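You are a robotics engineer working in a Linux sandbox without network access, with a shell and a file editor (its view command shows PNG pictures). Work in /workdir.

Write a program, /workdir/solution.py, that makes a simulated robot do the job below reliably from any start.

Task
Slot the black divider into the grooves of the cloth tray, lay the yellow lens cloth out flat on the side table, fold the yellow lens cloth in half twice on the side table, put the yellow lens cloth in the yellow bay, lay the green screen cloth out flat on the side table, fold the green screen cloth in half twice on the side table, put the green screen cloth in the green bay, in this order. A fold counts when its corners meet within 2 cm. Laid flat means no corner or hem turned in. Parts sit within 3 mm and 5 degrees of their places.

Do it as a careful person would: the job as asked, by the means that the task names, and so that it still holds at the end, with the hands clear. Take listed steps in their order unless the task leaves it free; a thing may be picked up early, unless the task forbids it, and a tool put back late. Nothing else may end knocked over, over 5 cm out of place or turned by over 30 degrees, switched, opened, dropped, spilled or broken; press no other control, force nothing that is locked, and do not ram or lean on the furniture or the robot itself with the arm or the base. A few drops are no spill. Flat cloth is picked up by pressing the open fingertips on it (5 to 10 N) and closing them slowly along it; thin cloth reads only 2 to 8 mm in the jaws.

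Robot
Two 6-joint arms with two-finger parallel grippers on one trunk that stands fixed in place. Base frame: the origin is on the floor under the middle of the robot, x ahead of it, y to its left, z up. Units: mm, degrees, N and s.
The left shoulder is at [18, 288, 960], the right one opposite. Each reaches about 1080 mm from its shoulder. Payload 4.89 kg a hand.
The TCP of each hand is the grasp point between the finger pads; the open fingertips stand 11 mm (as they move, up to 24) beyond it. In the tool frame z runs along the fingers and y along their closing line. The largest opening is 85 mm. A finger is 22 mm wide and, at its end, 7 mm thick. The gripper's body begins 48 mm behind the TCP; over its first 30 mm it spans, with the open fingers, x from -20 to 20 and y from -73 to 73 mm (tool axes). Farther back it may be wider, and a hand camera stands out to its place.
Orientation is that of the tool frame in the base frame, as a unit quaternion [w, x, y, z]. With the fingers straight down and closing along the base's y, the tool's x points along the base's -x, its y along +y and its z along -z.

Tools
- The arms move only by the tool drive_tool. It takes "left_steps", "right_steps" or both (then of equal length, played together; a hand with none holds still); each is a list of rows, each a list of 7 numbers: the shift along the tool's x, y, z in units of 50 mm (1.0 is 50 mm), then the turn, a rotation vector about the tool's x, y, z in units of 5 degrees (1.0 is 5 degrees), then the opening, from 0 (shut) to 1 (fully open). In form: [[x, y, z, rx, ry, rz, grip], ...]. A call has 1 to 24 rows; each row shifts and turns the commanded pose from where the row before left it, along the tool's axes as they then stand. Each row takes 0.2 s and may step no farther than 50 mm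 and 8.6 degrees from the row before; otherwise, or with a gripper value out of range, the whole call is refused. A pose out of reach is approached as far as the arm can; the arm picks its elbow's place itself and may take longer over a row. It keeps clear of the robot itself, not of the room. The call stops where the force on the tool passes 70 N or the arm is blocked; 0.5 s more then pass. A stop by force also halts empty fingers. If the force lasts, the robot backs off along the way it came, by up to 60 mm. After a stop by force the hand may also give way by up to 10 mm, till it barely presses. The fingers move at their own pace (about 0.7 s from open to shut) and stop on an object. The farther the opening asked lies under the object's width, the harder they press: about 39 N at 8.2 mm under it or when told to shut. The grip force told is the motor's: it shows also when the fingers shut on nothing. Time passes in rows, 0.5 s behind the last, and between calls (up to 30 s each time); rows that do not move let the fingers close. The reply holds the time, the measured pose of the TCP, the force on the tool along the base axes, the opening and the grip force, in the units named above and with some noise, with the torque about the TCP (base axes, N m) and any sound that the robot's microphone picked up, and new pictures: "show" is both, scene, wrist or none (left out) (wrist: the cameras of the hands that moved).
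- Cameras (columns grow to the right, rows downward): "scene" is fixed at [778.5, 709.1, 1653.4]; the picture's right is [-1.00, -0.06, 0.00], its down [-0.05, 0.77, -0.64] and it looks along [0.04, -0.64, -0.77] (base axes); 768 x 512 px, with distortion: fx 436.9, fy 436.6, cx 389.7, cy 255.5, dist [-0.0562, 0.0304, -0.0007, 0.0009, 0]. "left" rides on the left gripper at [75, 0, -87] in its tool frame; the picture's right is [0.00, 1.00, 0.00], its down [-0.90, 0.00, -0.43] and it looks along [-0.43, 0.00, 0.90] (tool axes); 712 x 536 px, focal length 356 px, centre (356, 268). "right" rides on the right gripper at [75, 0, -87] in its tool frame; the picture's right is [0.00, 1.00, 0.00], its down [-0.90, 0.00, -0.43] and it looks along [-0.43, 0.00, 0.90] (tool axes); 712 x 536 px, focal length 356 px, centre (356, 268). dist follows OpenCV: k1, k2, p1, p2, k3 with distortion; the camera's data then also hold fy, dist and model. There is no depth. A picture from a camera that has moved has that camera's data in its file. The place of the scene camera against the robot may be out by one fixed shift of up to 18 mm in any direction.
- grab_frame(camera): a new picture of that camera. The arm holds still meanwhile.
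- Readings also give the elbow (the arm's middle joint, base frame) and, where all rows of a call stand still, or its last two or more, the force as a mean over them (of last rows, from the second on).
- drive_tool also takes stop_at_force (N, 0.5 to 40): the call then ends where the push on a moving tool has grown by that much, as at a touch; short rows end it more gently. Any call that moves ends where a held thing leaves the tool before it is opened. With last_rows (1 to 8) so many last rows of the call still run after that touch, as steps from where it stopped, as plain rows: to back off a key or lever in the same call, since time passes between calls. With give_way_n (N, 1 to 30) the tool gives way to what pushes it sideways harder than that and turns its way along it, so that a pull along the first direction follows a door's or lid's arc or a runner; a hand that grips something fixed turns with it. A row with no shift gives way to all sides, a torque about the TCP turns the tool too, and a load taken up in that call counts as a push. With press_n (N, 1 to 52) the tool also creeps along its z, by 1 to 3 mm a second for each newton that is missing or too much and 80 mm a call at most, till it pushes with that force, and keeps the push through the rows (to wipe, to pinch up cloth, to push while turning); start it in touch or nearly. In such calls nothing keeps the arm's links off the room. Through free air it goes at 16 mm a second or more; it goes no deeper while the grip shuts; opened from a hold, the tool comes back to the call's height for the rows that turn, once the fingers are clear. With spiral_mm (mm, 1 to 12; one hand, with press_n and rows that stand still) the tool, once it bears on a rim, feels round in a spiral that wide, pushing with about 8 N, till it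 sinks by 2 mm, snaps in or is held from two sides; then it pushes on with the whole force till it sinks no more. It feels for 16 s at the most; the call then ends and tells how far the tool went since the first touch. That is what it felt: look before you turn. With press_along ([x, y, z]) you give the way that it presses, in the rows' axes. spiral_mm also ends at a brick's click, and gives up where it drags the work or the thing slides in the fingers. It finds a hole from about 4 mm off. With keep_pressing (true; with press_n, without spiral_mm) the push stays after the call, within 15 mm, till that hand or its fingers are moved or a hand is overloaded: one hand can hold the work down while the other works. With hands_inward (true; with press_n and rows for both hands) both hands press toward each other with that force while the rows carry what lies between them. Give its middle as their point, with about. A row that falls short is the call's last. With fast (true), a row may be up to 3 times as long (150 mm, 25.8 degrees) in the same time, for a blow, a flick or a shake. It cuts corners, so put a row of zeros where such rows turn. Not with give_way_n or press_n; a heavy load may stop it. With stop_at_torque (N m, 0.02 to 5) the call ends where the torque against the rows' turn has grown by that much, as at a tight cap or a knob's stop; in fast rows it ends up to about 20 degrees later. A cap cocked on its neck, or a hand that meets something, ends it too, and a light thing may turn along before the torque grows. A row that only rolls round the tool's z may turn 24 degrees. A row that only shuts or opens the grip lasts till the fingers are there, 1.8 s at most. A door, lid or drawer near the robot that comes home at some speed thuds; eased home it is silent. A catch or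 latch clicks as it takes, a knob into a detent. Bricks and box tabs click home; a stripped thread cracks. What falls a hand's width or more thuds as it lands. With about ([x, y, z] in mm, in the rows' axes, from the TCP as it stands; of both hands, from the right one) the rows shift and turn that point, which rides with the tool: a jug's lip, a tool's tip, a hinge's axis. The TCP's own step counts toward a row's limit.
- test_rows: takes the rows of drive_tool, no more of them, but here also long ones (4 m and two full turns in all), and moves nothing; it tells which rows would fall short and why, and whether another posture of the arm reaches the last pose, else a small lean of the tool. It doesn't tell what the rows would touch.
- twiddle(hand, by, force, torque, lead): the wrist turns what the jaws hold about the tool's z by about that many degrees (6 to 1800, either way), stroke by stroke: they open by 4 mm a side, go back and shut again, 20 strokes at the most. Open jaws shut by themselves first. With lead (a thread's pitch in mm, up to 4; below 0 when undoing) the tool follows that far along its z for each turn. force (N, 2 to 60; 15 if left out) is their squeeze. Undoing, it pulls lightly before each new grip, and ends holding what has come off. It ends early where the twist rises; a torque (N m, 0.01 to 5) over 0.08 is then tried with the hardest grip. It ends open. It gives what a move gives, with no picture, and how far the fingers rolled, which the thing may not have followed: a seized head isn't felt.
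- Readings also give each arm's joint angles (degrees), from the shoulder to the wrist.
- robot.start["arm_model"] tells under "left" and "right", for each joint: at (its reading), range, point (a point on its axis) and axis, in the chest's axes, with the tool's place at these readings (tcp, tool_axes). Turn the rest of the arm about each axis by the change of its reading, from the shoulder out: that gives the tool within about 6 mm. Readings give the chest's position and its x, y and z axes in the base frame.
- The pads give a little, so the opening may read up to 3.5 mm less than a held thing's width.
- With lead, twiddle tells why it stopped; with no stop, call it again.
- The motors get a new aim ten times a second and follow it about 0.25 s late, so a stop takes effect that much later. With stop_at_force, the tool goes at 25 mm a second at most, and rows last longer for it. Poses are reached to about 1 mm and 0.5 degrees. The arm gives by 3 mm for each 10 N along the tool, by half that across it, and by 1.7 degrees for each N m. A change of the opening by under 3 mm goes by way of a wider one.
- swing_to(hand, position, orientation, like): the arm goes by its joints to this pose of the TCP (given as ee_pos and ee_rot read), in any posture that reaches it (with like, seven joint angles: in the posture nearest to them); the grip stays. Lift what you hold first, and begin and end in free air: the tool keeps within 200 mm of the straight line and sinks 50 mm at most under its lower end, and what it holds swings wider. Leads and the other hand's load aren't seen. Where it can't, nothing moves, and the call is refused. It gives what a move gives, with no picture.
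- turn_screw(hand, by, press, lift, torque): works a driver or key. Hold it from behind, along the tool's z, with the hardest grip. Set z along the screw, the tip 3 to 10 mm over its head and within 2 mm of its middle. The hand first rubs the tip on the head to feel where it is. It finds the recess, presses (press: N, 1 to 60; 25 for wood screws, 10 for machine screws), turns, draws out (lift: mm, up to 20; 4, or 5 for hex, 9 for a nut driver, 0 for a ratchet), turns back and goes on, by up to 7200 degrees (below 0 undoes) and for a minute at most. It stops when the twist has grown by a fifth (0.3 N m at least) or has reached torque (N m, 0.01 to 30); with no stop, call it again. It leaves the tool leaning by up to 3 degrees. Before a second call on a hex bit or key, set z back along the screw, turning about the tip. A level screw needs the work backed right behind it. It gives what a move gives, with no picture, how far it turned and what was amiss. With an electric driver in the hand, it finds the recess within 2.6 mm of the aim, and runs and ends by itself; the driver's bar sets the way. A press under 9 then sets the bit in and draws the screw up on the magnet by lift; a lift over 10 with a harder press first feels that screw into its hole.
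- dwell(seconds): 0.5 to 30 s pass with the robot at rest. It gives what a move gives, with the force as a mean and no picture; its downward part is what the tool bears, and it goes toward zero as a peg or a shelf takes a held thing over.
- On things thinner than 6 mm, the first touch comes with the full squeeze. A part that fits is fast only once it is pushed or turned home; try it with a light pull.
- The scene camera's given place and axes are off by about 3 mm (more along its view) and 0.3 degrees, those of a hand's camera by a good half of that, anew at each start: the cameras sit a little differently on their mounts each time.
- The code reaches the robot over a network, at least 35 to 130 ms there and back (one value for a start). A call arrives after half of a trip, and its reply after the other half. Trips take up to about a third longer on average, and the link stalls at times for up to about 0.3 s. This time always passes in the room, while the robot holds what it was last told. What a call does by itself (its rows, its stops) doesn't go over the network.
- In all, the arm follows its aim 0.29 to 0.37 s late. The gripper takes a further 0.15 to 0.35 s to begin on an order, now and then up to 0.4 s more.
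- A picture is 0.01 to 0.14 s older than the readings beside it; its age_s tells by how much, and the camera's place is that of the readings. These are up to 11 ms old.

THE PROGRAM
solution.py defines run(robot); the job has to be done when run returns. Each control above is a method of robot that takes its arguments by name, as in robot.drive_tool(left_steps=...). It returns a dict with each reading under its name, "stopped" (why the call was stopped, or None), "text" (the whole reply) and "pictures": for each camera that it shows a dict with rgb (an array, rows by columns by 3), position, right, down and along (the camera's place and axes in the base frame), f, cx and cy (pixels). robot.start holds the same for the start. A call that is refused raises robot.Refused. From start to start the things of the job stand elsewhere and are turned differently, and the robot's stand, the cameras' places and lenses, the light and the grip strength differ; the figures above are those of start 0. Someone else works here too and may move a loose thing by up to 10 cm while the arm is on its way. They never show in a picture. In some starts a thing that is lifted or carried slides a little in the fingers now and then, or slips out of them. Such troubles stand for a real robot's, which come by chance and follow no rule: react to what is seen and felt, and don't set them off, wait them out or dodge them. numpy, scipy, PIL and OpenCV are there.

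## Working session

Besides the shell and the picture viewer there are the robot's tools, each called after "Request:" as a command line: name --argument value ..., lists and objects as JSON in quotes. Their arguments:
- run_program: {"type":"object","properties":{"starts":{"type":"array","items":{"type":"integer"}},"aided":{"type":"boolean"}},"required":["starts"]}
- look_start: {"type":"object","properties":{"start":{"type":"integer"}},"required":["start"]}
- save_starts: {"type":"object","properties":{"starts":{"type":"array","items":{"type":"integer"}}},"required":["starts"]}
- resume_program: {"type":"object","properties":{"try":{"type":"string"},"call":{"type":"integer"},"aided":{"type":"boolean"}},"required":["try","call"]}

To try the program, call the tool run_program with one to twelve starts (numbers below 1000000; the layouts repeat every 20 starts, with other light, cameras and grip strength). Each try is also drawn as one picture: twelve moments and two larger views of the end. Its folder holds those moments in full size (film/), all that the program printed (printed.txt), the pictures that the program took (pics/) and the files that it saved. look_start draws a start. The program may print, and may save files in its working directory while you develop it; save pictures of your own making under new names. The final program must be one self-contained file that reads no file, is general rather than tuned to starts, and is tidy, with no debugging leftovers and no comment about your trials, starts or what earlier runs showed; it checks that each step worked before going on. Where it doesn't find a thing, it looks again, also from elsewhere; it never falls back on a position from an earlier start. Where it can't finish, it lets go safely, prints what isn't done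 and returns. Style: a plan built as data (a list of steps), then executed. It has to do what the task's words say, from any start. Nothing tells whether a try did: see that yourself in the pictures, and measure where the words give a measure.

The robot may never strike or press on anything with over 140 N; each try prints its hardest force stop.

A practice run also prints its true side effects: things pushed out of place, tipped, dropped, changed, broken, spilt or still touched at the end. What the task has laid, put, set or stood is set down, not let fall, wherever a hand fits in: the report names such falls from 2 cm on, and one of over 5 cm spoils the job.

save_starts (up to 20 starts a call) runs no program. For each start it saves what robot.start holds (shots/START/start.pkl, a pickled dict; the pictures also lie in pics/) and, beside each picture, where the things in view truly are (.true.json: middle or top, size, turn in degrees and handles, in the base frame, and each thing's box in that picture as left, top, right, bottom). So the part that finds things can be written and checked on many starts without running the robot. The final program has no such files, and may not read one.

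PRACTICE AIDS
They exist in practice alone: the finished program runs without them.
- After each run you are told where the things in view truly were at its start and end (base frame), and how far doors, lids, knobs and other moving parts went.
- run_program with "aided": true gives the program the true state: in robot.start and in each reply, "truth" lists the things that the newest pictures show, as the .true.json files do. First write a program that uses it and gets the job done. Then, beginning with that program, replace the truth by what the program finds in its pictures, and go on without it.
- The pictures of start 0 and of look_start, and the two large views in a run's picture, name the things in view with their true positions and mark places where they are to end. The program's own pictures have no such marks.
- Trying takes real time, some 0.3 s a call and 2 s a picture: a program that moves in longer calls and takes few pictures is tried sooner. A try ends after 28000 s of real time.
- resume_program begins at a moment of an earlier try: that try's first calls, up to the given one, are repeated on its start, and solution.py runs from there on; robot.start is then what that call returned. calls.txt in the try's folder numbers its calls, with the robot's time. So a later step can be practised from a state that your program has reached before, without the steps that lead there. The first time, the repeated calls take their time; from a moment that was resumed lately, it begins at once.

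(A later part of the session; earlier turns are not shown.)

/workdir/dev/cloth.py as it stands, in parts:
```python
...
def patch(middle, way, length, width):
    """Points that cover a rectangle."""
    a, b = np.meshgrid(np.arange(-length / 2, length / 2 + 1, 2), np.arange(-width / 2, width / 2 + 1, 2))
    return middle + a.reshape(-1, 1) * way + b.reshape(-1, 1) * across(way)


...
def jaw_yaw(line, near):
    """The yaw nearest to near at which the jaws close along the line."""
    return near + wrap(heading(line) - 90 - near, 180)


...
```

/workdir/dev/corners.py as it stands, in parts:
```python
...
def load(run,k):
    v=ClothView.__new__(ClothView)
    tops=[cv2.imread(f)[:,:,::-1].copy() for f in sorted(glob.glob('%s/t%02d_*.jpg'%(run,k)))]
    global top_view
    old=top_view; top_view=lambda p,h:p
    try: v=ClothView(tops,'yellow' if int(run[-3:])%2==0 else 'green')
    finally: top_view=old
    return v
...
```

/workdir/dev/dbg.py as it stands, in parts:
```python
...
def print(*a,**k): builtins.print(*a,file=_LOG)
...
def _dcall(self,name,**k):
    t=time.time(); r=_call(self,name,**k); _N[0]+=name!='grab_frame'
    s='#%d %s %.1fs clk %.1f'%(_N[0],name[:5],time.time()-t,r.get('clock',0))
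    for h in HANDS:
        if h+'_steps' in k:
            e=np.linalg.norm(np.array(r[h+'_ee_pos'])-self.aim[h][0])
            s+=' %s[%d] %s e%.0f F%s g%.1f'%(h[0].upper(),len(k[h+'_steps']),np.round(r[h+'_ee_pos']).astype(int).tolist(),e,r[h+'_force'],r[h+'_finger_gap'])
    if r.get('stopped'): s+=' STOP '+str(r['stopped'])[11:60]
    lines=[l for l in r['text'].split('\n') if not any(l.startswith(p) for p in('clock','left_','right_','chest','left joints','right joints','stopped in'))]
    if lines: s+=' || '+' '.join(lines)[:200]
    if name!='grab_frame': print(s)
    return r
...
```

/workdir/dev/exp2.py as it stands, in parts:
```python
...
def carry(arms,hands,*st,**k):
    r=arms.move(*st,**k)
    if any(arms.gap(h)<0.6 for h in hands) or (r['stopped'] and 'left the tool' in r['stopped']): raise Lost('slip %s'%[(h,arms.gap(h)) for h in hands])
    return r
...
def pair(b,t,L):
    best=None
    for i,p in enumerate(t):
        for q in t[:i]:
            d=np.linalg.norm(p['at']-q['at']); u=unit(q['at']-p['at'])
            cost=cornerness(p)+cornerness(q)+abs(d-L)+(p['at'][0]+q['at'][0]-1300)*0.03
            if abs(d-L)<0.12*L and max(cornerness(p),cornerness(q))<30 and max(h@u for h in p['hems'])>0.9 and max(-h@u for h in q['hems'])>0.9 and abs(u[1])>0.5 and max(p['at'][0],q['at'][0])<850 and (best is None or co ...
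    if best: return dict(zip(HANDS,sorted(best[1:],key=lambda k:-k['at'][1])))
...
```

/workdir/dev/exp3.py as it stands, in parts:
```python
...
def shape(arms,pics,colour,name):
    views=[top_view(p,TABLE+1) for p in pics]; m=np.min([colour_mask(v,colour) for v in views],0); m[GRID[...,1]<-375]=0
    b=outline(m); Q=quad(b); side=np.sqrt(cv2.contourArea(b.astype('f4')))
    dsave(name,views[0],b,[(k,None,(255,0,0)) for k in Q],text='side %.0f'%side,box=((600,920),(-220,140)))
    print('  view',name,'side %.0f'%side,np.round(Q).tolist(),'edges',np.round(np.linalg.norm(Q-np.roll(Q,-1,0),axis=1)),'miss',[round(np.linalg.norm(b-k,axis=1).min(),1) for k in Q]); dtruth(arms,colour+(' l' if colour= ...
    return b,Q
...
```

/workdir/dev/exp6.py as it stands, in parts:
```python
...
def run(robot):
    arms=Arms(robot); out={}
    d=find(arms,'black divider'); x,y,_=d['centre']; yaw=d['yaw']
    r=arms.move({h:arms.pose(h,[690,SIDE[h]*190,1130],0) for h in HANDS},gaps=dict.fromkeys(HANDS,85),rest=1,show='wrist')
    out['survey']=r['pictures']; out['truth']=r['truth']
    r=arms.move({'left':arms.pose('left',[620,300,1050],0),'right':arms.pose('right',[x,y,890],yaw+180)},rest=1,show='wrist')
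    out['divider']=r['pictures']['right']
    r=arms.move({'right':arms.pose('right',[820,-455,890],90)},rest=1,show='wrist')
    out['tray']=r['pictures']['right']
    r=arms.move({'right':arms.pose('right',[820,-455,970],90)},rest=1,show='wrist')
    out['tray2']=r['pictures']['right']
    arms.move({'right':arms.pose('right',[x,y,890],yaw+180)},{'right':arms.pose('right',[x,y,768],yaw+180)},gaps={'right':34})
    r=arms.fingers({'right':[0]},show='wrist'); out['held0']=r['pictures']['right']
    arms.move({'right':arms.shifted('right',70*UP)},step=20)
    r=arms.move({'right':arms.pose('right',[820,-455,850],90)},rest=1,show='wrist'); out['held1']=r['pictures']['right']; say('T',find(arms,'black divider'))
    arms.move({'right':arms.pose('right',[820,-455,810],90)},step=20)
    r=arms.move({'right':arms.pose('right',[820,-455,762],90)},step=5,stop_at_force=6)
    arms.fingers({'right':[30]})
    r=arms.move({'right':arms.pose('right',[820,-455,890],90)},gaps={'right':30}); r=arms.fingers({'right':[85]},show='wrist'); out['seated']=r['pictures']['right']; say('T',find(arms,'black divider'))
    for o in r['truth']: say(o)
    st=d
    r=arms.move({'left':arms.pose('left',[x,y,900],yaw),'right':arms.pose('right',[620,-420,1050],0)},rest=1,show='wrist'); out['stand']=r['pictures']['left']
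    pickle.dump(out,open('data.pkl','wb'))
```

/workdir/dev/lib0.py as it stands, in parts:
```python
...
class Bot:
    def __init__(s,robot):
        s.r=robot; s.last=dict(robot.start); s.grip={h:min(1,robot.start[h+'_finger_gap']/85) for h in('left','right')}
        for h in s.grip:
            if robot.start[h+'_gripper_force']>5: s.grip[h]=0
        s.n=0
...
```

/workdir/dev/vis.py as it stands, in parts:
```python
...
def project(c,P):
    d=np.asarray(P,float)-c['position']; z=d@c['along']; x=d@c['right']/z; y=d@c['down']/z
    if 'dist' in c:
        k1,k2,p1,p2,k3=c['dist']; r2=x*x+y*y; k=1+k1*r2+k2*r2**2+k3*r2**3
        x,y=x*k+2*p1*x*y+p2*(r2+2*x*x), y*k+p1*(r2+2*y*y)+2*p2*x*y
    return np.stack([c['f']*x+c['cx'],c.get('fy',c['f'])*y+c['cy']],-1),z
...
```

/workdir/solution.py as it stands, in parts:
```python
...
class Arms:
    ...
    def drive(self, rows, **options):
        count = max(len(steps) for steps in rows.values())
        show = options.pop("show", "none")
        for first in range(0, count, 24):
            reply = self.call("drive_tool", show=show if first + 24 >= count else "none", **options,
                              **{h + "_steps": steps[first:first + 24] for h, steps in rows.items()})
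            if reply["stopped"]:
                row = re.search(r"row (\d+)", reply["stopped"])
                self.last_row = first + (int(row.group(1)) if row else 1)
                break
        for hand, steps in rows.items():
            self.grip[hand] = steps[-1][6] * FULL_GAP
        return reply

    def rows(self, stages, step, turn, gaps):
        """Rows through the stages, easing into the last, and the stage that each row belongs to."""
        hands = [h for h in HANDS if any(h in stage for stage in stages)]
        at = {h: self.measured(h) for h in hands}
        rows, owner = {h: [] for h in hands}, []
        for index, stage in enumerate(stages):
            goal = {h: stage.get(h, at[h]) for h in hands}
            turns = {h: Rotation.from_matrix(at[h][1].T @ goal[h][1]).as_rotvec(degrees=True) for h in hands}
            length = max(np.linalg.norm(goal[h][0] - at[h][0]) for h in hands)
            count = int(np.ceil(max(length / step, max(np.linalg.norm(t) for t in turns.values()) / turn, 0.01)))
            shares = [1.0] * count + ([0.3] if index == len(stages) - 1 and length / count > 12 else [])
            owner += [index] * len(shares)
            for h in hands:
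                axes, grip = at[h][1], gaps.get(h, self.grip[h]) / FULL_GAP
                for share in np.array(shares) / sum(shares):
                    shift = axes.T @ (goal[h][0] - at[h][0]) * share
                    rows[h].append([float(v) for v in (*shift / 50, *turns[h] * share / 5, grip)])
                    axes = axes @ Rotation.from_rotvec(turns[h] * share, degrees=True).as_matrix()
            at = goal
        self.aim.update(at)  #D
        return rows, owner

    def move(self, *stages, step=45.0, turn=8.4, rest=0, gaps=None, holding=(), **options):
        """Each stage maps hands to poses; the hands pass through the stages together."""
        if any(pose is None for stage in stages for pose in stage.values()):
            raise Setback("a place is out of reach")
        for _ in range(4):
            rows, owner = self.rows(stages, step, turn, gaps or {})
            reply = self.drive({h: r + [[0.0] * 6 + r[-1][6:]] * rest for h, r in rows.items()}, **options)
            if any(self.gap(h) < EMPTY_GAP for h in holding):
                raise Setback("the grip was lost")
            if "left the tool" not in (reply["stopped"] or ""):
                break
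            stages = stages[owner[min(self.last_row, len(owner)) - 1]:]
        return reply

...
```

```bash
cd /workdir; cat > dev/core.py <<'EOF'
"""Slot the divider into the cloth tray, then lay out, fold and stow the yellow and the green cloth.

Lengths are in mm and angles in degrees, in the robot's base frame; heights are above the side table.
"""
import itertools
import re
from collections import Counter, namedtuple
from functools import partial

import cv2
import numpy as np
from scipy.spatial.transform import Rotation

HANDS = ("left", "right")
SIDE = {"left": 1.0, "right": -1.0}
OTHER = {"left": "right", "right": "left"}
UP = np.array([0.0, 0.0, 1.0])
FULL_GAP = 85.0
TIP = 24.0  # closed fingertips beyond the TCP
HELD = 0.7  # the jaws hold something when they stay this much wider than asked


class Setback(Exception):
    """A step did not work out; it can be tried again."""


# ---------------------------------------------------------------- geometry

def norm(v):
    return np.linalg.norm(v, axis=-1)


def unit(v):
    v = np.asarray(v, float)
    return v / max(norm(v), 1e-9)


def heading(v):
    return float(np.degrees(np.arctan2(v[1], v[0])))


def toward(angle):
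    return np.array([np.cos(np.radians(angle)), np.sin(np.radians(angle))])


def wrap(angle, period=360.0):
    return (angle + period / 2) % period - period / 2


def across(v):
    return np.array([-v[1], v[0]])


def jaw_yaw(line, near):
    """The yaw nearest to near at which the jaws close along the line."""
    return near + wrap(heading(line) - 90 - near, 180)


def tool_axes(yaw, lean=(0.0, 0.0)):
    """Fingers down, turned by yaw; lean is the way the fingertips slant, a level vector in degrees."""
    slant = Rotation.from_rotvec([lean[1], -lean[0], 0.0], degrees=True)
    return (slant * Rotation.from_euler("z", yaw, degrees=True)).as_matrix() @ np.diag([-1.0, 1.0, -1.0])


def fit_line(points):
    middle = points.mean(0)
    way = np.linalg.svd(points - middle, full_matrices=False)[2][0]
    return middle, way * np.sign(way @ (points[-1] - points[0]))


def crossing(first, second):
    (p, u), (q, v) = first, second
    return p + u * np.linalg.lstsq(np.stack([u, -v], 1), q - p, rcond=None)[0][0]


def patch(middle, way, length, width):
    """Points that cover a rectangle."""
    a, b = np.meshgrid(np.arange(-length / 2, length / 2 + 1, 2), np.arange(-width / 2, width / 2 + 1, 2))
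    return middle + a.reshape(-1, 1) * way + b.reshape(-1, 1) * across(way)


def fit_quad(border):
    """Where the four sides of an outline cross: near right, far right, far left, near left."""
    box = cv2.boxPoints(cv2.minAreaRect(border.astype(np.float32))).astype(float)
    if cv2.contourArea(box.astype(np.float32), True) < 0:
        box = box[::-1]
    for reach in (25, 8):
        lines = []
        for a, b in zip(box, np.roll(box, -1, 0)):
            way = unit(b - a)
            share = (border - a) @ way / max(norm(b - a), 1.0)
            near = border[(abs(share - 0.5) < 0.4) & (abs((border - a) @ across(way)) < reach)]
            if len(near) > 20:
                line = cv2.fitLine(near.astype(np.float32), cv2.DIST_HUBER, 0, 0.01, 0.01).ravel()
                a, way = line[2:], line[:2]
            lines.append((a, way))
        box = np.array([crossing(lines[k - 1], lines[k]) for k in range(4)], float)
    return np.roll(box, -np.argmin(box.sum(1)), 0)


class Box(namedtuple("Box", "middle way length width")):
    """A level rectangle; way runs along its length."""

    @classmethod
    def around(cls, points):
        middle, (a, b), angle = cv2.minAreaRect(np.asarray(points, np.float32))
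        return cls(np.array(middle), toward(angle + 90 * (b > a)), max(a, b) + 1, min(a, b) + 1)

    def holds(self, points, margin=0.0):
        offset = points - self.middle
        return (abs(offset @ self.way) < self.length / 2 + margin) & (abs(offset @ across(self.way)) < self.width / 2 + margin)


# ---------------------------------------------------------------- arms

class Arms:
    """Both arms, moved by poses in the base frame. A pose is a TCP position and the tool's axes."""

    def __init__(self, robot):
        self.robot = robot
        self.now = dict(robot.start)
        self.grip = {h: min(self.gap(h), FULL_GAP) for h in HANDS}
        self.grip = {h: (0.0 if self.now[h + "_gripper_force"] > 5 else self.grip[h]) for h in HANDS}  #D
        self.aim = {h: self.measured(h) for h in HANDS}  #D
        chest, axes = np.array(self.now["chest position"]), np.array(self.now["chest axes"])
        self.base = {h: chest + np.array(self.now["arm_model"][h]["point"][0]) @ axes for h in HANDS}

    def measured(self, hand):
        w, x, y, z = self.now[hand + "_ee_rot"]
        return np.array(self.now[hand + "_ee_pos"], float), Rotation.from_quat([x, y, z, w]).as_matrix()

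    def gap(self, hand):
        return self.now[hand + "_finger_gap"]

    def holds(self, hand):
        return self.gap(hand) > self.grip[hand] + HELD

    def tip(self, hand):
        p, axes = self.measured(hand)
        return p + TIP * axes[:, 2]

    def shifted(self, hand, shift):
        p, axes = self.measured(hand)
        return p + shift, axes

    def yaw(self, hand):
        axes = self.measured(hand)[1]
        slant = Rotation.align_vectors([-UP], [axes[:, 2]])[0].as_matrix()
        return heading(-(slant @ axes)[:, 0])

    def span(self, hand, p, axes):
        """How far upper arm and forearm have to stretch for this pose."""
        wrist = p - 242.0 * axes[:, 2] - self.base[hand]
        bearing = heading(wrist) + SIDE[hand] * np.degrees(np.arcsin(min(134.0 / norm(wrist[:2]), 1.0)))
        out = np.append(toward(bearing), 0.0)
        link = unit(np.cross(axes[:, 2], np.cross(UP, out)))
        wrist = wrist - 100.0 * link * np.sign(link @ out)
        return float(np.hypot(wrist @ out, wrist[2]))

    def pose(self, hand, tip, yaw, level_jaws=False, lean=(0.0, 0.0)):
        """The most upright pose with the closed fingertips at tip, or None if that is out of reach."""
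        tip = np.asarray(tip, float)
        way = unit((tip - self.base[hand])[:2])
        if level_jaws:
            way = toward(yaw) * np.sign(toward(yaw) @ way)
        for slant in range(46):
            axes = tool_axes(yaw, way * slant + lean)
            p = tip - TIP * axes[:, 2]
            if self.span(hand, p, axes) < 800.0:
                return p, axes
        return None

    def drive(self, rows, show="none", **options):
        """Play rows for one or both hands; gives the reply and the number of rows that were played."""
        count = max(len(steps) for steps in rows.values())
        for first in range(0, count, 24):
            reply = self.robot.drive_tool(show=show if first + 24 >= count else "none", **options,
                                          **{h + "_steps": steps[first:first + 24] for h, steps in rows.items()})
            dcall(self, reply, rows)  #D
            self.now.update(reply)
            if reply["stopped"]:
                row = re.search(r"row (\d+)", reply["stopped"])
                count = min(count, first + (int(row.group(1)) if row else 1))
                break
        self.grip.update({h: steps[-1][6] * FULL_GAP for h, steps in rows.items()})
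        return reply, count

    def rows(self, stages, step, turn, gaps):
        """Rows through the stages, easing into the last, and the stage that each row belongs to."""
        hands = [h for h in HANDS if any(h in stage for stage in stages)]
        at = {h: self.measured(h) for h in hands}
        rows, owner = {h: [] for h in hands}, []
        for index, stage in enumerate(stages):
            goal = {h: stage.get(h, at[h]) for h in hands}
            turns = {h: Rotation.from_matrix(at[h][1].T @ goal[h][1]).as_rotvec(degrees=True) for h in hands}
            length = max(norm(goal[h][0] - at[h][0]) for h in hands)
            count = int(np.ceil(max(length / step, max(map(norm, turns.values())) / turn, 0.01)))
            shares = [1.0] * count + [0.3] * int(index == len(stages) - 1 and length / count > 12)
            owner += [index] * len(shares)
            for h in hands:
                axes, grip = at[h][1], gaps.get(h, self.grip[h]) / FULL_GAP
                for share in np.array(shares) / sum(shares):
                    shift = axes.T @ (goal[h][0] - at[h][0]) * share
                    rows[h].append([float(v) for v in (*shift / 50, *turns[h] * share / 5, grip)])
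                    axes = axes @ Rotation.from_rotvec(turns[h] * share, degrees=True).as_matrix()
            at = goal
        self.aim.update(at)  #D
        return rows, owner

    def move(self, *stages, step=45.0, turn=8.4, rest=0, gaps=None, holding=(), **options):
        """Each stage maps hands to poses; the hands pass through the stages together."""
        if any(pose is None for stage in stages for pose in stage.values()):
            raise Setback("a place is out of reach")
        for _ in range(4):
            rows, owner = self.rows(stages, step, turn, gaps or {})
            reply, played = self.drive({h: r + [[0.0] * 6 + r[-1][6:]] * rest for h, r in rows.items()}, **options)
            if not all(map(self.holds, holding)):
                raise Setback("the grip was lost")
            if "left the tool" not in (reply["stopped"] or ""):
                break
            stages = stages[owner[min(played, len(owner)) - 1]:]
        if reply["stopped"] and "stop_at_force" not in options and "left the tool" not in reply["stopped"]:
            raise Setback("an arm was stopped: " + reply["stopped"])
        return reply

    def fingers(self, gaps, **options):
        """One still row for each opening."""
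        return self.drive({h: [[0.0] * 6 + [float(g) / FULL_GAP] for g in np.atleast_1d(gap)] for h, gap in gaps.items()}, **options)[0]

    def pictures(self, poses, **options):
        """Go to the poses and take a picture with each of those hands."""
        shots = self.move(poses, rest=1, show="wrist", **options)["pictures"]
        return [shots[h] if h in shots else self.robot.grab_frame(camera=h)["pictures"][h] for h in poses]


# ---------------------------------------------------------------- pictures

ORIGIN = np.array([480.0, -660.0])
SHAPE = (680, 1320)
GRID = np.stack(np.meshgrid(np.arange(SHAPE[0]), np.arange(SHAPE[1]), indexing="ij"), -1) + ORIGIN
COLOURS = {"yellow": (36, 64, 0.54, 0.15), "green": (95, 170, 0.25, 0.08)}  # hue range, least saturation and value


def cell(points):
    index = np.round(np.asarray(points) - ORIGIN).astype(int)
    return np.clip(index[..., 0], 0, SHAPE[0] - 1), np.clip(index[..., 1], 0, SHAPE[1] - 1)


def sample(picture, points):
    """The colours that a hand camera sees at a 2-d array of points, and where the open fingers leave them in view."""
    offset = points - np.asarray(picture["position"])
    depth = np.maximum(offset @ picture["along"], 1.0)
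    x, y = offset @ picture["right"] / depth, offset @ picture["down"] / depth
    column, row = (picture["f"] * x + picture["cx"]).astype(np.float32), (picture["f"] * y + picture["cy"]).astype(np.float32)
    rows, columns = picture["rgb"].shape[:2]
    fingers = (y > 0.66) | (y > 0.11 + 0.7 * np.maximum(abs(x) - 0.47, 0)) & (abs(x) > 0.3 + 0.6 * np.maximum(y - 0.33, 0))
    seen = (column > 2) & (column < columns - 3) & (row > 2) & (row < rows - 3) & ~fingers
    return cv2.remap(picture["rgb"], column, row, cv2.INTER_LINEAR), seen


def grown(mask, radius):
    """A mask widened by a radius, or narrowed by a negative one."""
    disc = cv2.getStructuringElement(cv2.MORPH_ELLIPSE, (2 * abs(radius) + 1,) * 2)
    return (cv2.dilate if radius > 0 else cv2.erode)(mask.astype(np.uint8), disc) > 0


def regions(mask, least):
    """The connected regions of at least that area, largest first."""
    count, labels, stats, _ = cv2.connectedComponentsWithStats(mask.astype(np.uint8))
    areas = stats[:, cv2.CC_STAT_AREA]
    return [labels == k for k in sorted(range(1, count), key=lambda k: -areas[k]) if areas[k] >= least]


def outline(region):
    """A region's border, counter-clockwise, a point every millimetre."""
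    contours = cv2.findContours(region.astype(np.uint8), cv2.RETR_EXTERNAL, cv2.CHAIN_APPROX_NONE)[0]
    points = max(contours, key=cv2.contourArea)[:, 0, ::-1] + ORIGIN
    if cv2.contourArea(points.astype(np.float32), True) < 0:
        points = points[::-1]
    points = (np.roll(points, 1, 0) + 2 * points + np.roll(points, -1, 0)) / 4
    closed = np.vstack([points, points[:1]])
    length = np.append(0, np.cumsum(norm(np.diff(closed, axis=0))))
    return np.stack([np.interp(np.arange(0, length[-1], 1.0), length, closed[:, k]) for k in (0, 1)], 1)


class TopView:
    """A picture redrawn on the level plane at z, a pixel to the millimetre."""

    def __init__(self, picture, z):
        self.rgb, self.seen = sample(picture, np.dstack([GRID, np.full(SHAPE, z)]))
        smooth = cv2.GaussianBlur(self.rgb, (0, 0), 0.8).astype(np.float32) / 255
        self.hue, self.saturation, self.value = cv2.split(cv2.cvtColor(smooth, cv2.COLOR_RGB2HSV))
        warm = (self.hue > 12) & (self.hue < 42) & (self.saturation > 0.16) & (self.saturation < 0.54)
        self.light = np.percentile(self.value[warm], 80) if warm.any() else 1.0
        lit = warm & (self.value > 0.9 * self.light)
        tint = np.median(self.saturation[lit]) if lit.any() else 0.3
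        self.wood = warm & self.seen & (self.saturation > 0.7 * tint) & (self.value > 0.45 * self.light)

    def colour(self, name):
        low, high, saturation, value = COLOURS[name]
        return (self.hue > low) & (self.hue < high) & (self.saturation > saturation) & (self.value > value)

    def dark(self):
        return self.seen & (self.value < 0.5 * self.light) & (self.saturation * self.value < 0.12 * self.light) & ~self.colour("green")


def agreed(views, masks):
    """Where all the views that see a place have it in their masks."""
    return np.any([v.seen for v in views], 0) & np.all([mask | ~v.seen for v, mask in zip(views, masks)], 0)
EOF
cat > dev/table.py <<'EOF'


# ---------------------------------------------------------------- table and tray

TRAY = (340.0, 168.0)
BAY = 162.0
FLOOR, RIM = 4.0, 40.0
VANTAGES = ((690, 190, 0), (760, 320, 20), (640, 120, -20), (720, 250, 60))  # ahead, aside and higher


class Table:
    """The side table: its height, its front edge, the tray on it and what else takes up room there."""

    def __init__(self, arms):
        self.arms = arms
        self.z = None
        self.taken = np.zeros(SHAPE, bool)

    def at(self, hand, place, height, yaw, **options):
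        return self.arms.pose(hand, [*place, self.z + height], yaw, **options)

    def aside(self, hand):
        return self.at(hand, (self.edge + 10, self.spot + SIDE[hand] * 340), 260, 0)

    def height(self, hand):
        return self.arms.tip(hand)[2] - self.z

    def overviews(self):
        """Pairs of pictures of the whole table, each from another place."""
        for ahead, aside, higher in VANTAGES:
            poses = {h: self.arms.pose(h, [ahead, SIDE[h] * aside, self.arms.base[h][2] + 170 + higher], 0) for h in HANDS}
            yield self.arms.pictures(poses, gaps=dict.fromkeys(HANDS, FULL_GAP))

    def survey(self):
        for pictures in self.overviews():
            self.z = self.level_of(pictures)
            views = [TopView(picture, self.z) for picture in pictures]
            top = regions(grown(np.any([v.wood & (v.value > 0.8 * v.light) for v in views], 0), -3), 40000)
            self.tray = self.find_tray(views)
            if top and self.tray:
                break
        else:
            raise Setback("the table with the tray is not in view")
        top = grown(top[0], 3)
        self.edge = float(np.median(GRID[top.argmax(0), 0, 0][top.any(0)])) - 0.5
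        self.top = (GRID[..., 0] > self.edge) & Box.around(GRID[top]).holds(GRID)
        self.note(views)
        self.tray_hand = "right" if self.tray.middle[1] < 0 else "left"
        self.spot = self.find_spot()
        self.feel_height()
        say("TABLE z %.1f edge %.1f spot %.0f" % (self.z, self.edge, self.spot), self.tray)  #D

    @staticmethod
    def level_of(pictures):
        """The height at which two pictures match best."""
        def match(z):
            grid = GRID[::4, ::4]
            (a, seen), (b, also) = (sample(picture, np.dstack([grid, np.full(grid.shape[:2], z)])) for picture in pictures)
            a, b = (cv2.Laplacian(cv2.GaussianBlur(np.log(rgb + 10.0), (0, 0), 1.5), -1)[grown(seen & also, -5)] for rgb in (a, b))
            return (a * b).sum() / np.sqrt((a * a).sum() * (b * b).sum() + 1e-9)
        rough = max(np.arange(600.0, 950.0, 8.0), key=match)
        return max(rough + np.arange(-7.0, 8.0), key=match)

    def feel_height(self):
        hand, place = OTHER[self.tray_hand], np.array([self.edge + 30, self.clear_place(50, 50)])
        self.arms.move({hand: self.at(hand, place, 35, 0)}, gaps={hand: 0.0})
        if not self.arms.move({hand: self.at(hand, place, -25, 0)}, step=3, stop_at_force=4)["stopped"]:
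            raise Setback("the table was not felt where it was seen")
        self.arms.fingers({hand: [0.0] * 3}, press_n=3)
        say("  seen z", self.z)  #D
        self.z = self.arms.tip(hand)[2]
        self.arms.move({hand: self.at(hand, place, 120, 0)}, {hand: self.aside(hand)})

    def note(self, views):
        """Keep track of the things, other than the two cloths, that lie on the table."""
        things = agreed(views, [~v.wood & ~grown(v.colour("yellow") | v.colour("green"), 8) for v in views])
        self.taken &= ~np.any([v.wood for v in views], 0)
        self.taken |= grown(grown(things & self.top, -3), 3)
        self.cloths = agreed(views, [v.colour("yellow") | v.colour("green") for v in views])

    def in_the_way(self):
        return self.taken | self.tray.holds(GRID)

    def clear_place(self, depth, length):
        """The y, nearest to the work spot, of a free stretch along the front edge."""
        strip = (GRID[:, 0, 0] > self.edge + 6) & (GRID[:, 0, 0] < self.edge + depth)
        busy = (self.in_the_way() | self.cloths | ~self.top)[strip].any(0)
        free = GRID[0, np.convolve(busy, np.ones(length), "same") == 0, 1]
        if not len(free):
            raise Setback("there is no room along the table's edge")
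        return float(free[np.argmin(abs(free - self.spot))])

    def find_spot(self):
        """The y of the work spot: as far from the tray as the nearest wide thing beyond it allows."""
        strip = (GRID[:, 0, 0] > self.edge + 20) & (GRID[:, 0, 0] < self.edge + 250)
        wide = grown(grown(self.taken, -40), 40) | ~self.top
        away = -SIDE[self.tray_hand] * (GRID[0, :, 1] - self.tray.middle[1])
        room = away[wide[strip].any(0) & (away > 200)].min(initial=700)
        return float(self.tray.middle[1] - SIDE[self.tray_hand] * (room - 158))

    @staticmethod
    def find_tray(views):
        """The pair of a yellow and a green square that lie side by side; way points to the green one."""
        found = []
        for view in views:
            squares = [[(Box.around(GRID[r]), r.sum()) for r in regions(view.colour(colour), 9000)] for colour in COLOURS]
            for (yellow, filled), (green, also) in itertools.product(*squares):
                line = green.middle - yellow.middle
                ragged = 2 - filled / (yellow.length * yellow.width) - also / (green.length * green.width)
                found.append((abs(norm(line) - TRAY[0] / 2) / 50 + 3 * ragged, (yellow.middle + green.middle) / 2, unit(line)))
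        cost, middle, way = min(found, key=lambda pair: pair[0], default=(9, None, None))
        return Box(middle, way, *TRAY) if cost < 1.2 else None

    def tray_yaw(self):
        """The yaw at which the jaws close along the tray, with the camera on the side away from the work spot."""
        return jaw_yaw(self.tray.way, -SIDE[self.tray_hand] * 90)

    def over_tray(self, yaw, **options):
        hand = self.tray_hand
        return self.arms.pictures({hand: self.at(hand, self.tray.middle + 25 * toward(yaw), 165, yaw)}, **options)[0]

    def sight_tray(self, yaw, **options):
        """The tray as the hand's camera sees it from above, by the rectangle of its two bay floors."""
        for _ in range(3):
            picture = self.over_tray(yaw, **options)
            view = TopView(picture, self.z + FLOOR)
            tray = self.find_tray([view])
            if tray is None:
                break
            floors = [r for colour in COLOURS for r in regions(view.colour(colour), 9000) if tray.holds(GRID[r].mean(0))]
            quad = fit_quad(np.vstack([outline(floor) for floor in floors]))
            sides = np.roll(quad, -1, 0) - quad
            way = unit(sum(side * np.sign(side @ tray.way) for side in sides if abs(unit(side) @ tray.way) > 0.7))
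            moved, self.tray = norm(quad.mean(0) - self.tray.middle), Box(quad.mean(0), way, *TRAY)
            if moved < 15:
                return picture
        raise Setback("the tray is not where it was")

    def measure_tray(self):
        """Two looks from opposite ways give the tray's true place and the camera's own error."""
        hand, yaw, seen = self.tray_hand, self.tray_yaw(), []
        for turn in (yaw + SIDE[hand] * 180, yaw):
            self.arms.move({hand: self.at(hand, self.tray.middle, 165, yaw + SIDE[hand] * 90)}, gaps={hand: FULL_GAP})
            self.sight_tray(turn)
            seen.append(self.tray)
        error = (seen[1].middle - seen[0].middle) / 2
        if norm(error) > 6:
            raise Setback("the tray moved while it was measured")
        self.camera_error = self.arms.measured(hand)[1].T @ np.append(error, 0)
        self.tray = self.tray._replace(middle=self.tray.middle - error)
        say("TRAY", self.tray, "error", self.camera_error)  #D

    def bay(self, colour):
        return self.tray.middle + self.tray.way * (TRAY[0] / 4) * (1 if colour == "green" else -1)


# ---------------------------------------------------------------- divider and its stand

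PLATE = (160.0, 46.0)
PLATE_TOP = FLOOR + PLATE[1]
STAND = (168.0, 40.0, 14.0)


def dark_bars(view, widest):
    """Dark regions as long as the divider, or as the slot in its stand; largest first."""
    boxes = [Box.around(GRID[region]) for region in regions(view.dark(), 250)]
    return [box for box in boxes if 0.72 < box.length / PLATE[0] < 1.25 and box.width < widest]


def home_in(table, hand, bar, height, near, widest):
    """Look straight down along a dark bar, from the pose above its grip, till it stays put."""
    for _ in range(3):
        yaw = jaw_yaw(across(bar.way), near)
        picture, = table.arms.pictures({hand: table.at(hand, bar.middle, height + 110, yaw)}, gaps={hand: FULL_GAP})
        found = dark_bars(TopView(picture, table.z + height), widest)
        dbars(picture, table.z + height, found)  #D
        if not found:
            break
        before, bar = bar, min(found, key=lambda box: norm(box.middle - bar.middle) - 2 * box.width)
        if norm(bar.middle - before.middle) < 10 and abs(bar.way @ before.way) > 0.995:
            return bar
    return None


class Divider:
    def __init__(self, table):
        self.table, self.arms = table, table.arms
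        self.place = None

    def find(self):
        """The divider's outline from above, and the height of its middle if it lies on its side."""
        table = self.table
        for pictures in table.overviews():
            table.note([TopView(picture, table.z) for picture in pictures])
            seen = [bar for picture in pictures for bar in dark_bars(TopView(picture, table.z + 25), 75)]
            for rough in sorted(seen, key=lambda box: -box.width)[:2]:
                self.arms.move({OTHER[self.hand]: table.aside(OTHER[self.hand])})
                bar = home_in(table, self.hand, rough, PLATE_TOP, table.tray_yaw(), 75)
                if bar:
                    return (bar, None) if bar.width < 12 else self.measure_fallen(bar)
        raise Setback("the divider is not in view")

    def measure_fallen(self, bar):
        table, yaw = self.table, jaw_yaw(across(bar.way), self.table.tray_yaw())
        places = [bar.middle + 30 * toward(yaw) + side * 45 * across(bar.way) for side in (1, -1)]
        pictures = [self.arms.pictures({self.hand: table.at(self.hand, place, 190, yaw)})[0] for place in places]
        found = []
        for height in np.arange(2.0, 70.0, 6.0):
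            views = [TopView(picture, table.z + height) for picture in pictures]
            both = views[0].dark() & views[1].dark() & bar.holds(GRID, 50)
            found += [(region.sum() / (height + 400) ** -2 ** 0, height, region) for region in regions(both, 500)[:1]]
        raise Setback("unfinished")
EOF
python - <<'EOF'
import pickle,glob,time
def say(*a): print(*a)
exec(open('/workdir/dev/core.py').read()); exec(open('/workdir/dev/table.py').read())
ims=[]
for f in sorted(glob.glob('/workdir/runs/012*/data.pkl')):
    d=pickle.load(open(f,'rb')); t0=time.time()
    class A:
        base={'left':np.array([60,420,960.]),'right':np.array([60,-420,960.])}
        def pose(s,*a,**k): return 0
        def pictures(s,*a,**k): return s.next
    a=A(); T=Table(a); a.next=[d['survey'][h] for h in HANDS]; T.feel_height=lambda:0
    T.survey(); t1=time.time()-t0
    dv=[o for o in d['truth'] if o['name']=='black divider'][0]
    bars=[b for p in a.next for b in dark_bars(TopView(p,765),75)]
    b2=dark_bars(TopView(d['divider'],790),75); b3=dark_bars(TopView(d['stand'],754),14); b4=dark_bars(TopView(d['seated'],790),14)
    fm=lambda bs,c:[(np.round(b.middle-c,1).tolist(),round(wrap(heading(b.way)-dv['yaw'],180),1),round(b.length),round(b.width,1)) for b in bs]
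    c=np.array(dv['centre'][:2]); print('  %.1fs'%t1,fm(bars,c),'|',fm(b2,c),'|',fm(b3,c),'|',fm(b4,[820,-455]),T.clear_place(50,50),T.clear_place(70,200))
    T.z=740; out=[]
    for k in ('tray','tray2','held1'):
        a.next=[d[k]]; T.tray=T.tray._replace(middle=np.array([820.,-455]))
        try: T.sight_tray(90); out.append((np.round(T.tray.middle-[820,-455],1).tolist(),round(heading(T.tray.way),2)))
        except Setback as e: out.append(str(e))
    print('     ',out)
    v=TopView(d['survey']['right'],740); im=v.rgb[:,:,::-1].copy(); im[T.taken]=im[T.taken]//2+np.array([0,0,127],'u1'); im[~T.top]//=3; ims.append(cv2.resize(im,None,fx=.5,fy=.5,interpolation=cv2.INTER_AREA))
cv2.imwrite('/workdir/dev/g.png',np.vstack([np.hstack(ims[k:k+2]) for k in (0,6)]))
EOF
```

```text
TABLE z 748.0 edge 608.5 spot -48 Box(middle=array([ 816.75, -456.5 ]), way=array([1., 0.]), length=340.0, width=168.0)
  1.5s [([228.8, 71.0], 50.1, 182, 64.4), ([7.1, 12.1], 0.3, 145, 20.9), ([-0.1, 1.9], 0.2, 166, 13.1)] | [([241.6, 10.7], -54.9, 122, 72.1), ([3.1, -4.4], -0.2, 157, 14.3), ([65.9, 248.9], -69.3, 151, 9.3)] | [([-0.1, 0.4], 0.1, 161, 4.5)] | [] -48.0 -48.0
      [([-1.0, -1.2], -0.15), ([-1.0, -1.0], -0.27), ([-1.0, -0.5], -0.0)]
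TABLE z 738.0 edge 609.5 spot -47 Box(middle=array([ 822.74996948, -465.24996948]), way=array([0.99999585, 0.00288148]), length=340.0, width=168.0)
  1.6s [([253.5, 75.5], 17.6, 183, 63.8), ([-1.1, 16.4], -0.3, 150, 8.4), ([-0.6, -1.3], -0.2, 161, 9.6), ([216.4, -312.9], 75.0, 146, 13.7)] | [([4.1, -10.4], -0.9, 141, 7.0)] | [([0.9, 0.6], -0.4, 160, 5.5)] | [] -47.0 -24.0
      [([1.0, -1.2], 0.15), ([1.0, -1.6], 0.28), ([1.0, -1.2], 0.15)]
TABLE z 742.0 edge 608.5 spot -50 Box(middle=array([ 817.5 , -461.75]), way=array([ 0.99999573, -0.00292396]), length=340.0, width=168.0)
  1.5s [([205.7, 64.0], 43.1, 184, 62.8), ([4.9, 3.1], 0.5, 164, 19.0), ([-0.5, -0.1], 0.1, 167, 14.0), ([368.0, -113.5], 12.0, 144, 5.0)] | [([0.6, -3.2], 0.7, 157, 8.5)] | [([0.8, -0.9], 0.2, 160, 4.9)] | [] -50.0 -50.0
      [([-0.0, -2.2], -0.19), ([0.1, -1.7], -0.15), ([0.0, -2.2], -0.16)]
TABLE z 739.0 edge 608.5 spot -48 Box(middle=array([ 819.25, -463.  ]), way=array([1., 0.]), length=340.0, width=168.0)
  1.3s [([191.6, 31.0], 29.1, 184, 62.7), ([-1.6, 0.3], 0.3, 164, 14.2), ([148.7, -361.4], 86.4, 155, 29.8)] | [([1.3, -10.5], -0.4, 142, 7.3), ([43.4, 209.5], 89.7, 156, 8.5)] | [([2.1, 0.0], -0.3, 161, 5.4)] | [] -48.0 -48.0
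      [([0.2, -2.2], -0.16), ([-0.0, -2.5], -0.0), ([0.0, -1.9], 0.05)]
TABLE z 740.0 edge 608.5 spot -50 Box(middle=array([ 818.75, -461.75]), way=array([0.9999957 , 0.00293254]), length=340.0, width=168.0)
  1.5s [([193.8, 69.8], 32.9, 184, 66.6), ([6.8, 3.9], 0.1, 161, 28.9), ([1.5, -2.5], 1.0, 166, 20.0)] | [([9.5, -14.3], -1.6, 147, 27.8)] | [([0.8, 1.5], 0.4, 162, 5.1)] | [] -50.0 -50.0
      [([0.2, -1.8], 0.03), ([0.5, -1.5], -0.0), ([0.3, -1.7], -0.15)]
TABLE z 749.0 edge 608.5 spot -48 Box(middle=array([ 818.  , -458.75]), way=array([0.99999567, 0.00294116]), length=340.0, width=168.0)
  1.5s [([279.2, 69.1], 31.3, 186, 66.0), ([0.0, 22.0], 0.0, 131, 7.0), ([-1.5, 1.5], 0.0, 164, 8.0), ([237.9, -314.3], 88.0, 151, 12.7)] | [([223.1, 81.5], -23.1, 125, 60.3), ([0.0, -10.0], 0.0, 145, 9.0), ([96.4, 250.4], -87.0, 122, 8.0)] | [([1.5, 1.0], 0.0, 161, 4.0)] | [] -48.0 -22.0
      [([-2.0, -0.6], -0.06), ([-2.5, -1.0], 0.0), ([-2.0, -0.6], 0.04)]
TABLE z 744.0 edge 607.5 spot -49 Box(middle=array([ 817.5 , -460.25]), way=array([0.99999562, 0.00295857]), length=340.0, width=168.0)
  1.4s [([228.8, 47.5], 18.0, 182, 63.3), ([0.1, 8.1], 0.3, 157, 6.0), ([-1.8, 0.7], 0.4, 162, 12.3), ([188.4, -334.9], 75.4, 146, 10.7)] | [([179.9, 36.2], -23.0, 145, 61.5), ([1.8, -10.4], -1.0, 140, 9.3)] | [([-1.5, -1.5], 0.3, 158, 4.7)] | [] -49.0 -8.0
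      [([-2.5, -1.5], -0.01), ([-2.9, -1.7], -0.18), ([-2.2, -1.2], -0.17)]
TABLE z 746.0 edge 609.5 spot -50 Box(middle=array([ 818.25, -458.5 ]), way=array([1., 0.]), length=340.0, width=168.0)
  1.4s [([263.0, 64.4], 41.1, 182, 63.5), ([4.2, 15.7], 0.1, 141, 13.6), ([0.9, 0.9], 0.1, 165, 10.5), ([222.8, -317.9], -81.7, 139, 14.7)] | [([119.5, 233.5], -80.0, 198, 26.0), ([-1.3, -5.6], -0.3, 150, 7.9)] | [([-0.1, 0.5], 0.1, 159, 4.3)] | [] -50.0 -20.0
      [([-3.0, 0.3], -0.16), ([-3.0, 0.0], 0.0), ([-2.7, 0.2], -0.15)]
TABLE z 742.0 edge 609.5 spot -50 Box(middle=array([ 821.75, -464.5 ]), way=array([0.9999828, 0.005865 ]), length=340.0, width=168.0)
  1.4s [([233.5, 25.4], 48.4, 183, 64.9), ([-2.7, -3.4], -0.8, 181, 19.8), ([0.3, -1.9], -0.2, 164, 10.6), ([190.3, -367.8], -73.3, 152, 25.8)] | [([-0.4, -8.6], -0.4, 144, 9.5)] | [([-1.0, 1.0], -0.4, 160, 5.4)] | [] -50.0 -29.0
      [([-0.0, 0.5], 0.32), ([0.3, 0.4], 0.3), ([-0.2, 0.2], 0.42)]
TABLE z 741.0 edge 609.5 spot -47 Box(middle=array([ 820.25, -462.75]), way=array([ 0.9999958 , -0.00289854]), length=340.0, width=168.0)
  1.4s [([194.4, 43.8], 62.6, 184, 63.6), ([-0.6, -2.9], 0.3, 180, 26.7), ([1.2, 1.3], 0.3, 167, 13.5), ([81.0, -164.5], -54.2, 168, 17.2)] | [([213.9, -29.9], -54.9, 125, 39.6), ([173.4, 91.6], -27.5, 122, 24.9), ([3.2, -3.4], 1.0, 159, 15.9), ([81.5, 225.7], -58.4, 164, 7.4), ([45.0, -81.3], -25.8, 138, 31.9)] | [([4.1, -1.2], -0.2, 162, 5.2)] | [([-74.0, 221.3], -0.3, 126, 3.8)] -47.0 -47.0
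      [([1.2, -0.8], 0.16), ([0.7, -0.7], -0.16), ([0.8, -1.0], 0.0)]
TABLE z 735.0 edge 608.5 spot -46 Box(middle=array([ 821.75      , -467.99996948]), way=array([ 0.99998339, -0.00576394]), length=340.0, width=168.0)
  1.5s [([215.1, 64.0], 53.3, 180, 65.5), ([0.2, 9.5], -0.2, 163, 21.5), ([-0.1, -1.2], -0.3, 164, 13.2), ([180.9, -329.9], -69.4, 151, 14.6)] | [([234.3, -5.8], -55.1, 125, 65.1), ([2.5, -12.0], -0.8, 144, 16.4), ([59.9, 236.1], -64.9, 153, 8.9)] | [([3.3, 2.3], -0.4, 158, 4.4)] | [] -46.0 -46.0
      [([1.5, -1.9], -0.27), ([1.5, -1.3], -0.15), ([1.5, -1.3], -0.14)]
TABLE z 746.0 edge 610.5 spot -48 Box(middle=array([ 821.75, -457.25]), way=array([ 0.99999565, -0.00294984]), length=340.0, width=168.0)
  1.3s [([259.0, 38.0], 29.0, 181, 64.3), ([-1.2, 10.5], 0.2, 156, 7.5), ([3.3, 2.4], 0.4, 162, 9.7), ([221.8, -343.3], 85.9, 139, 12.7)] | [([203.4, 51.7], -23.1, 128, 61.5), ([-2.9, -7.9], 3.1, 143, 12.2)] | [([-0.8, 1.0], 0.0, 159, 4.5)] | [] -48.0 10.0
      [([-2.5, 2.6], -0.04), ([-2.9, 3.2], -0.14), ([-2.5, 2.6], -0.06)]
```

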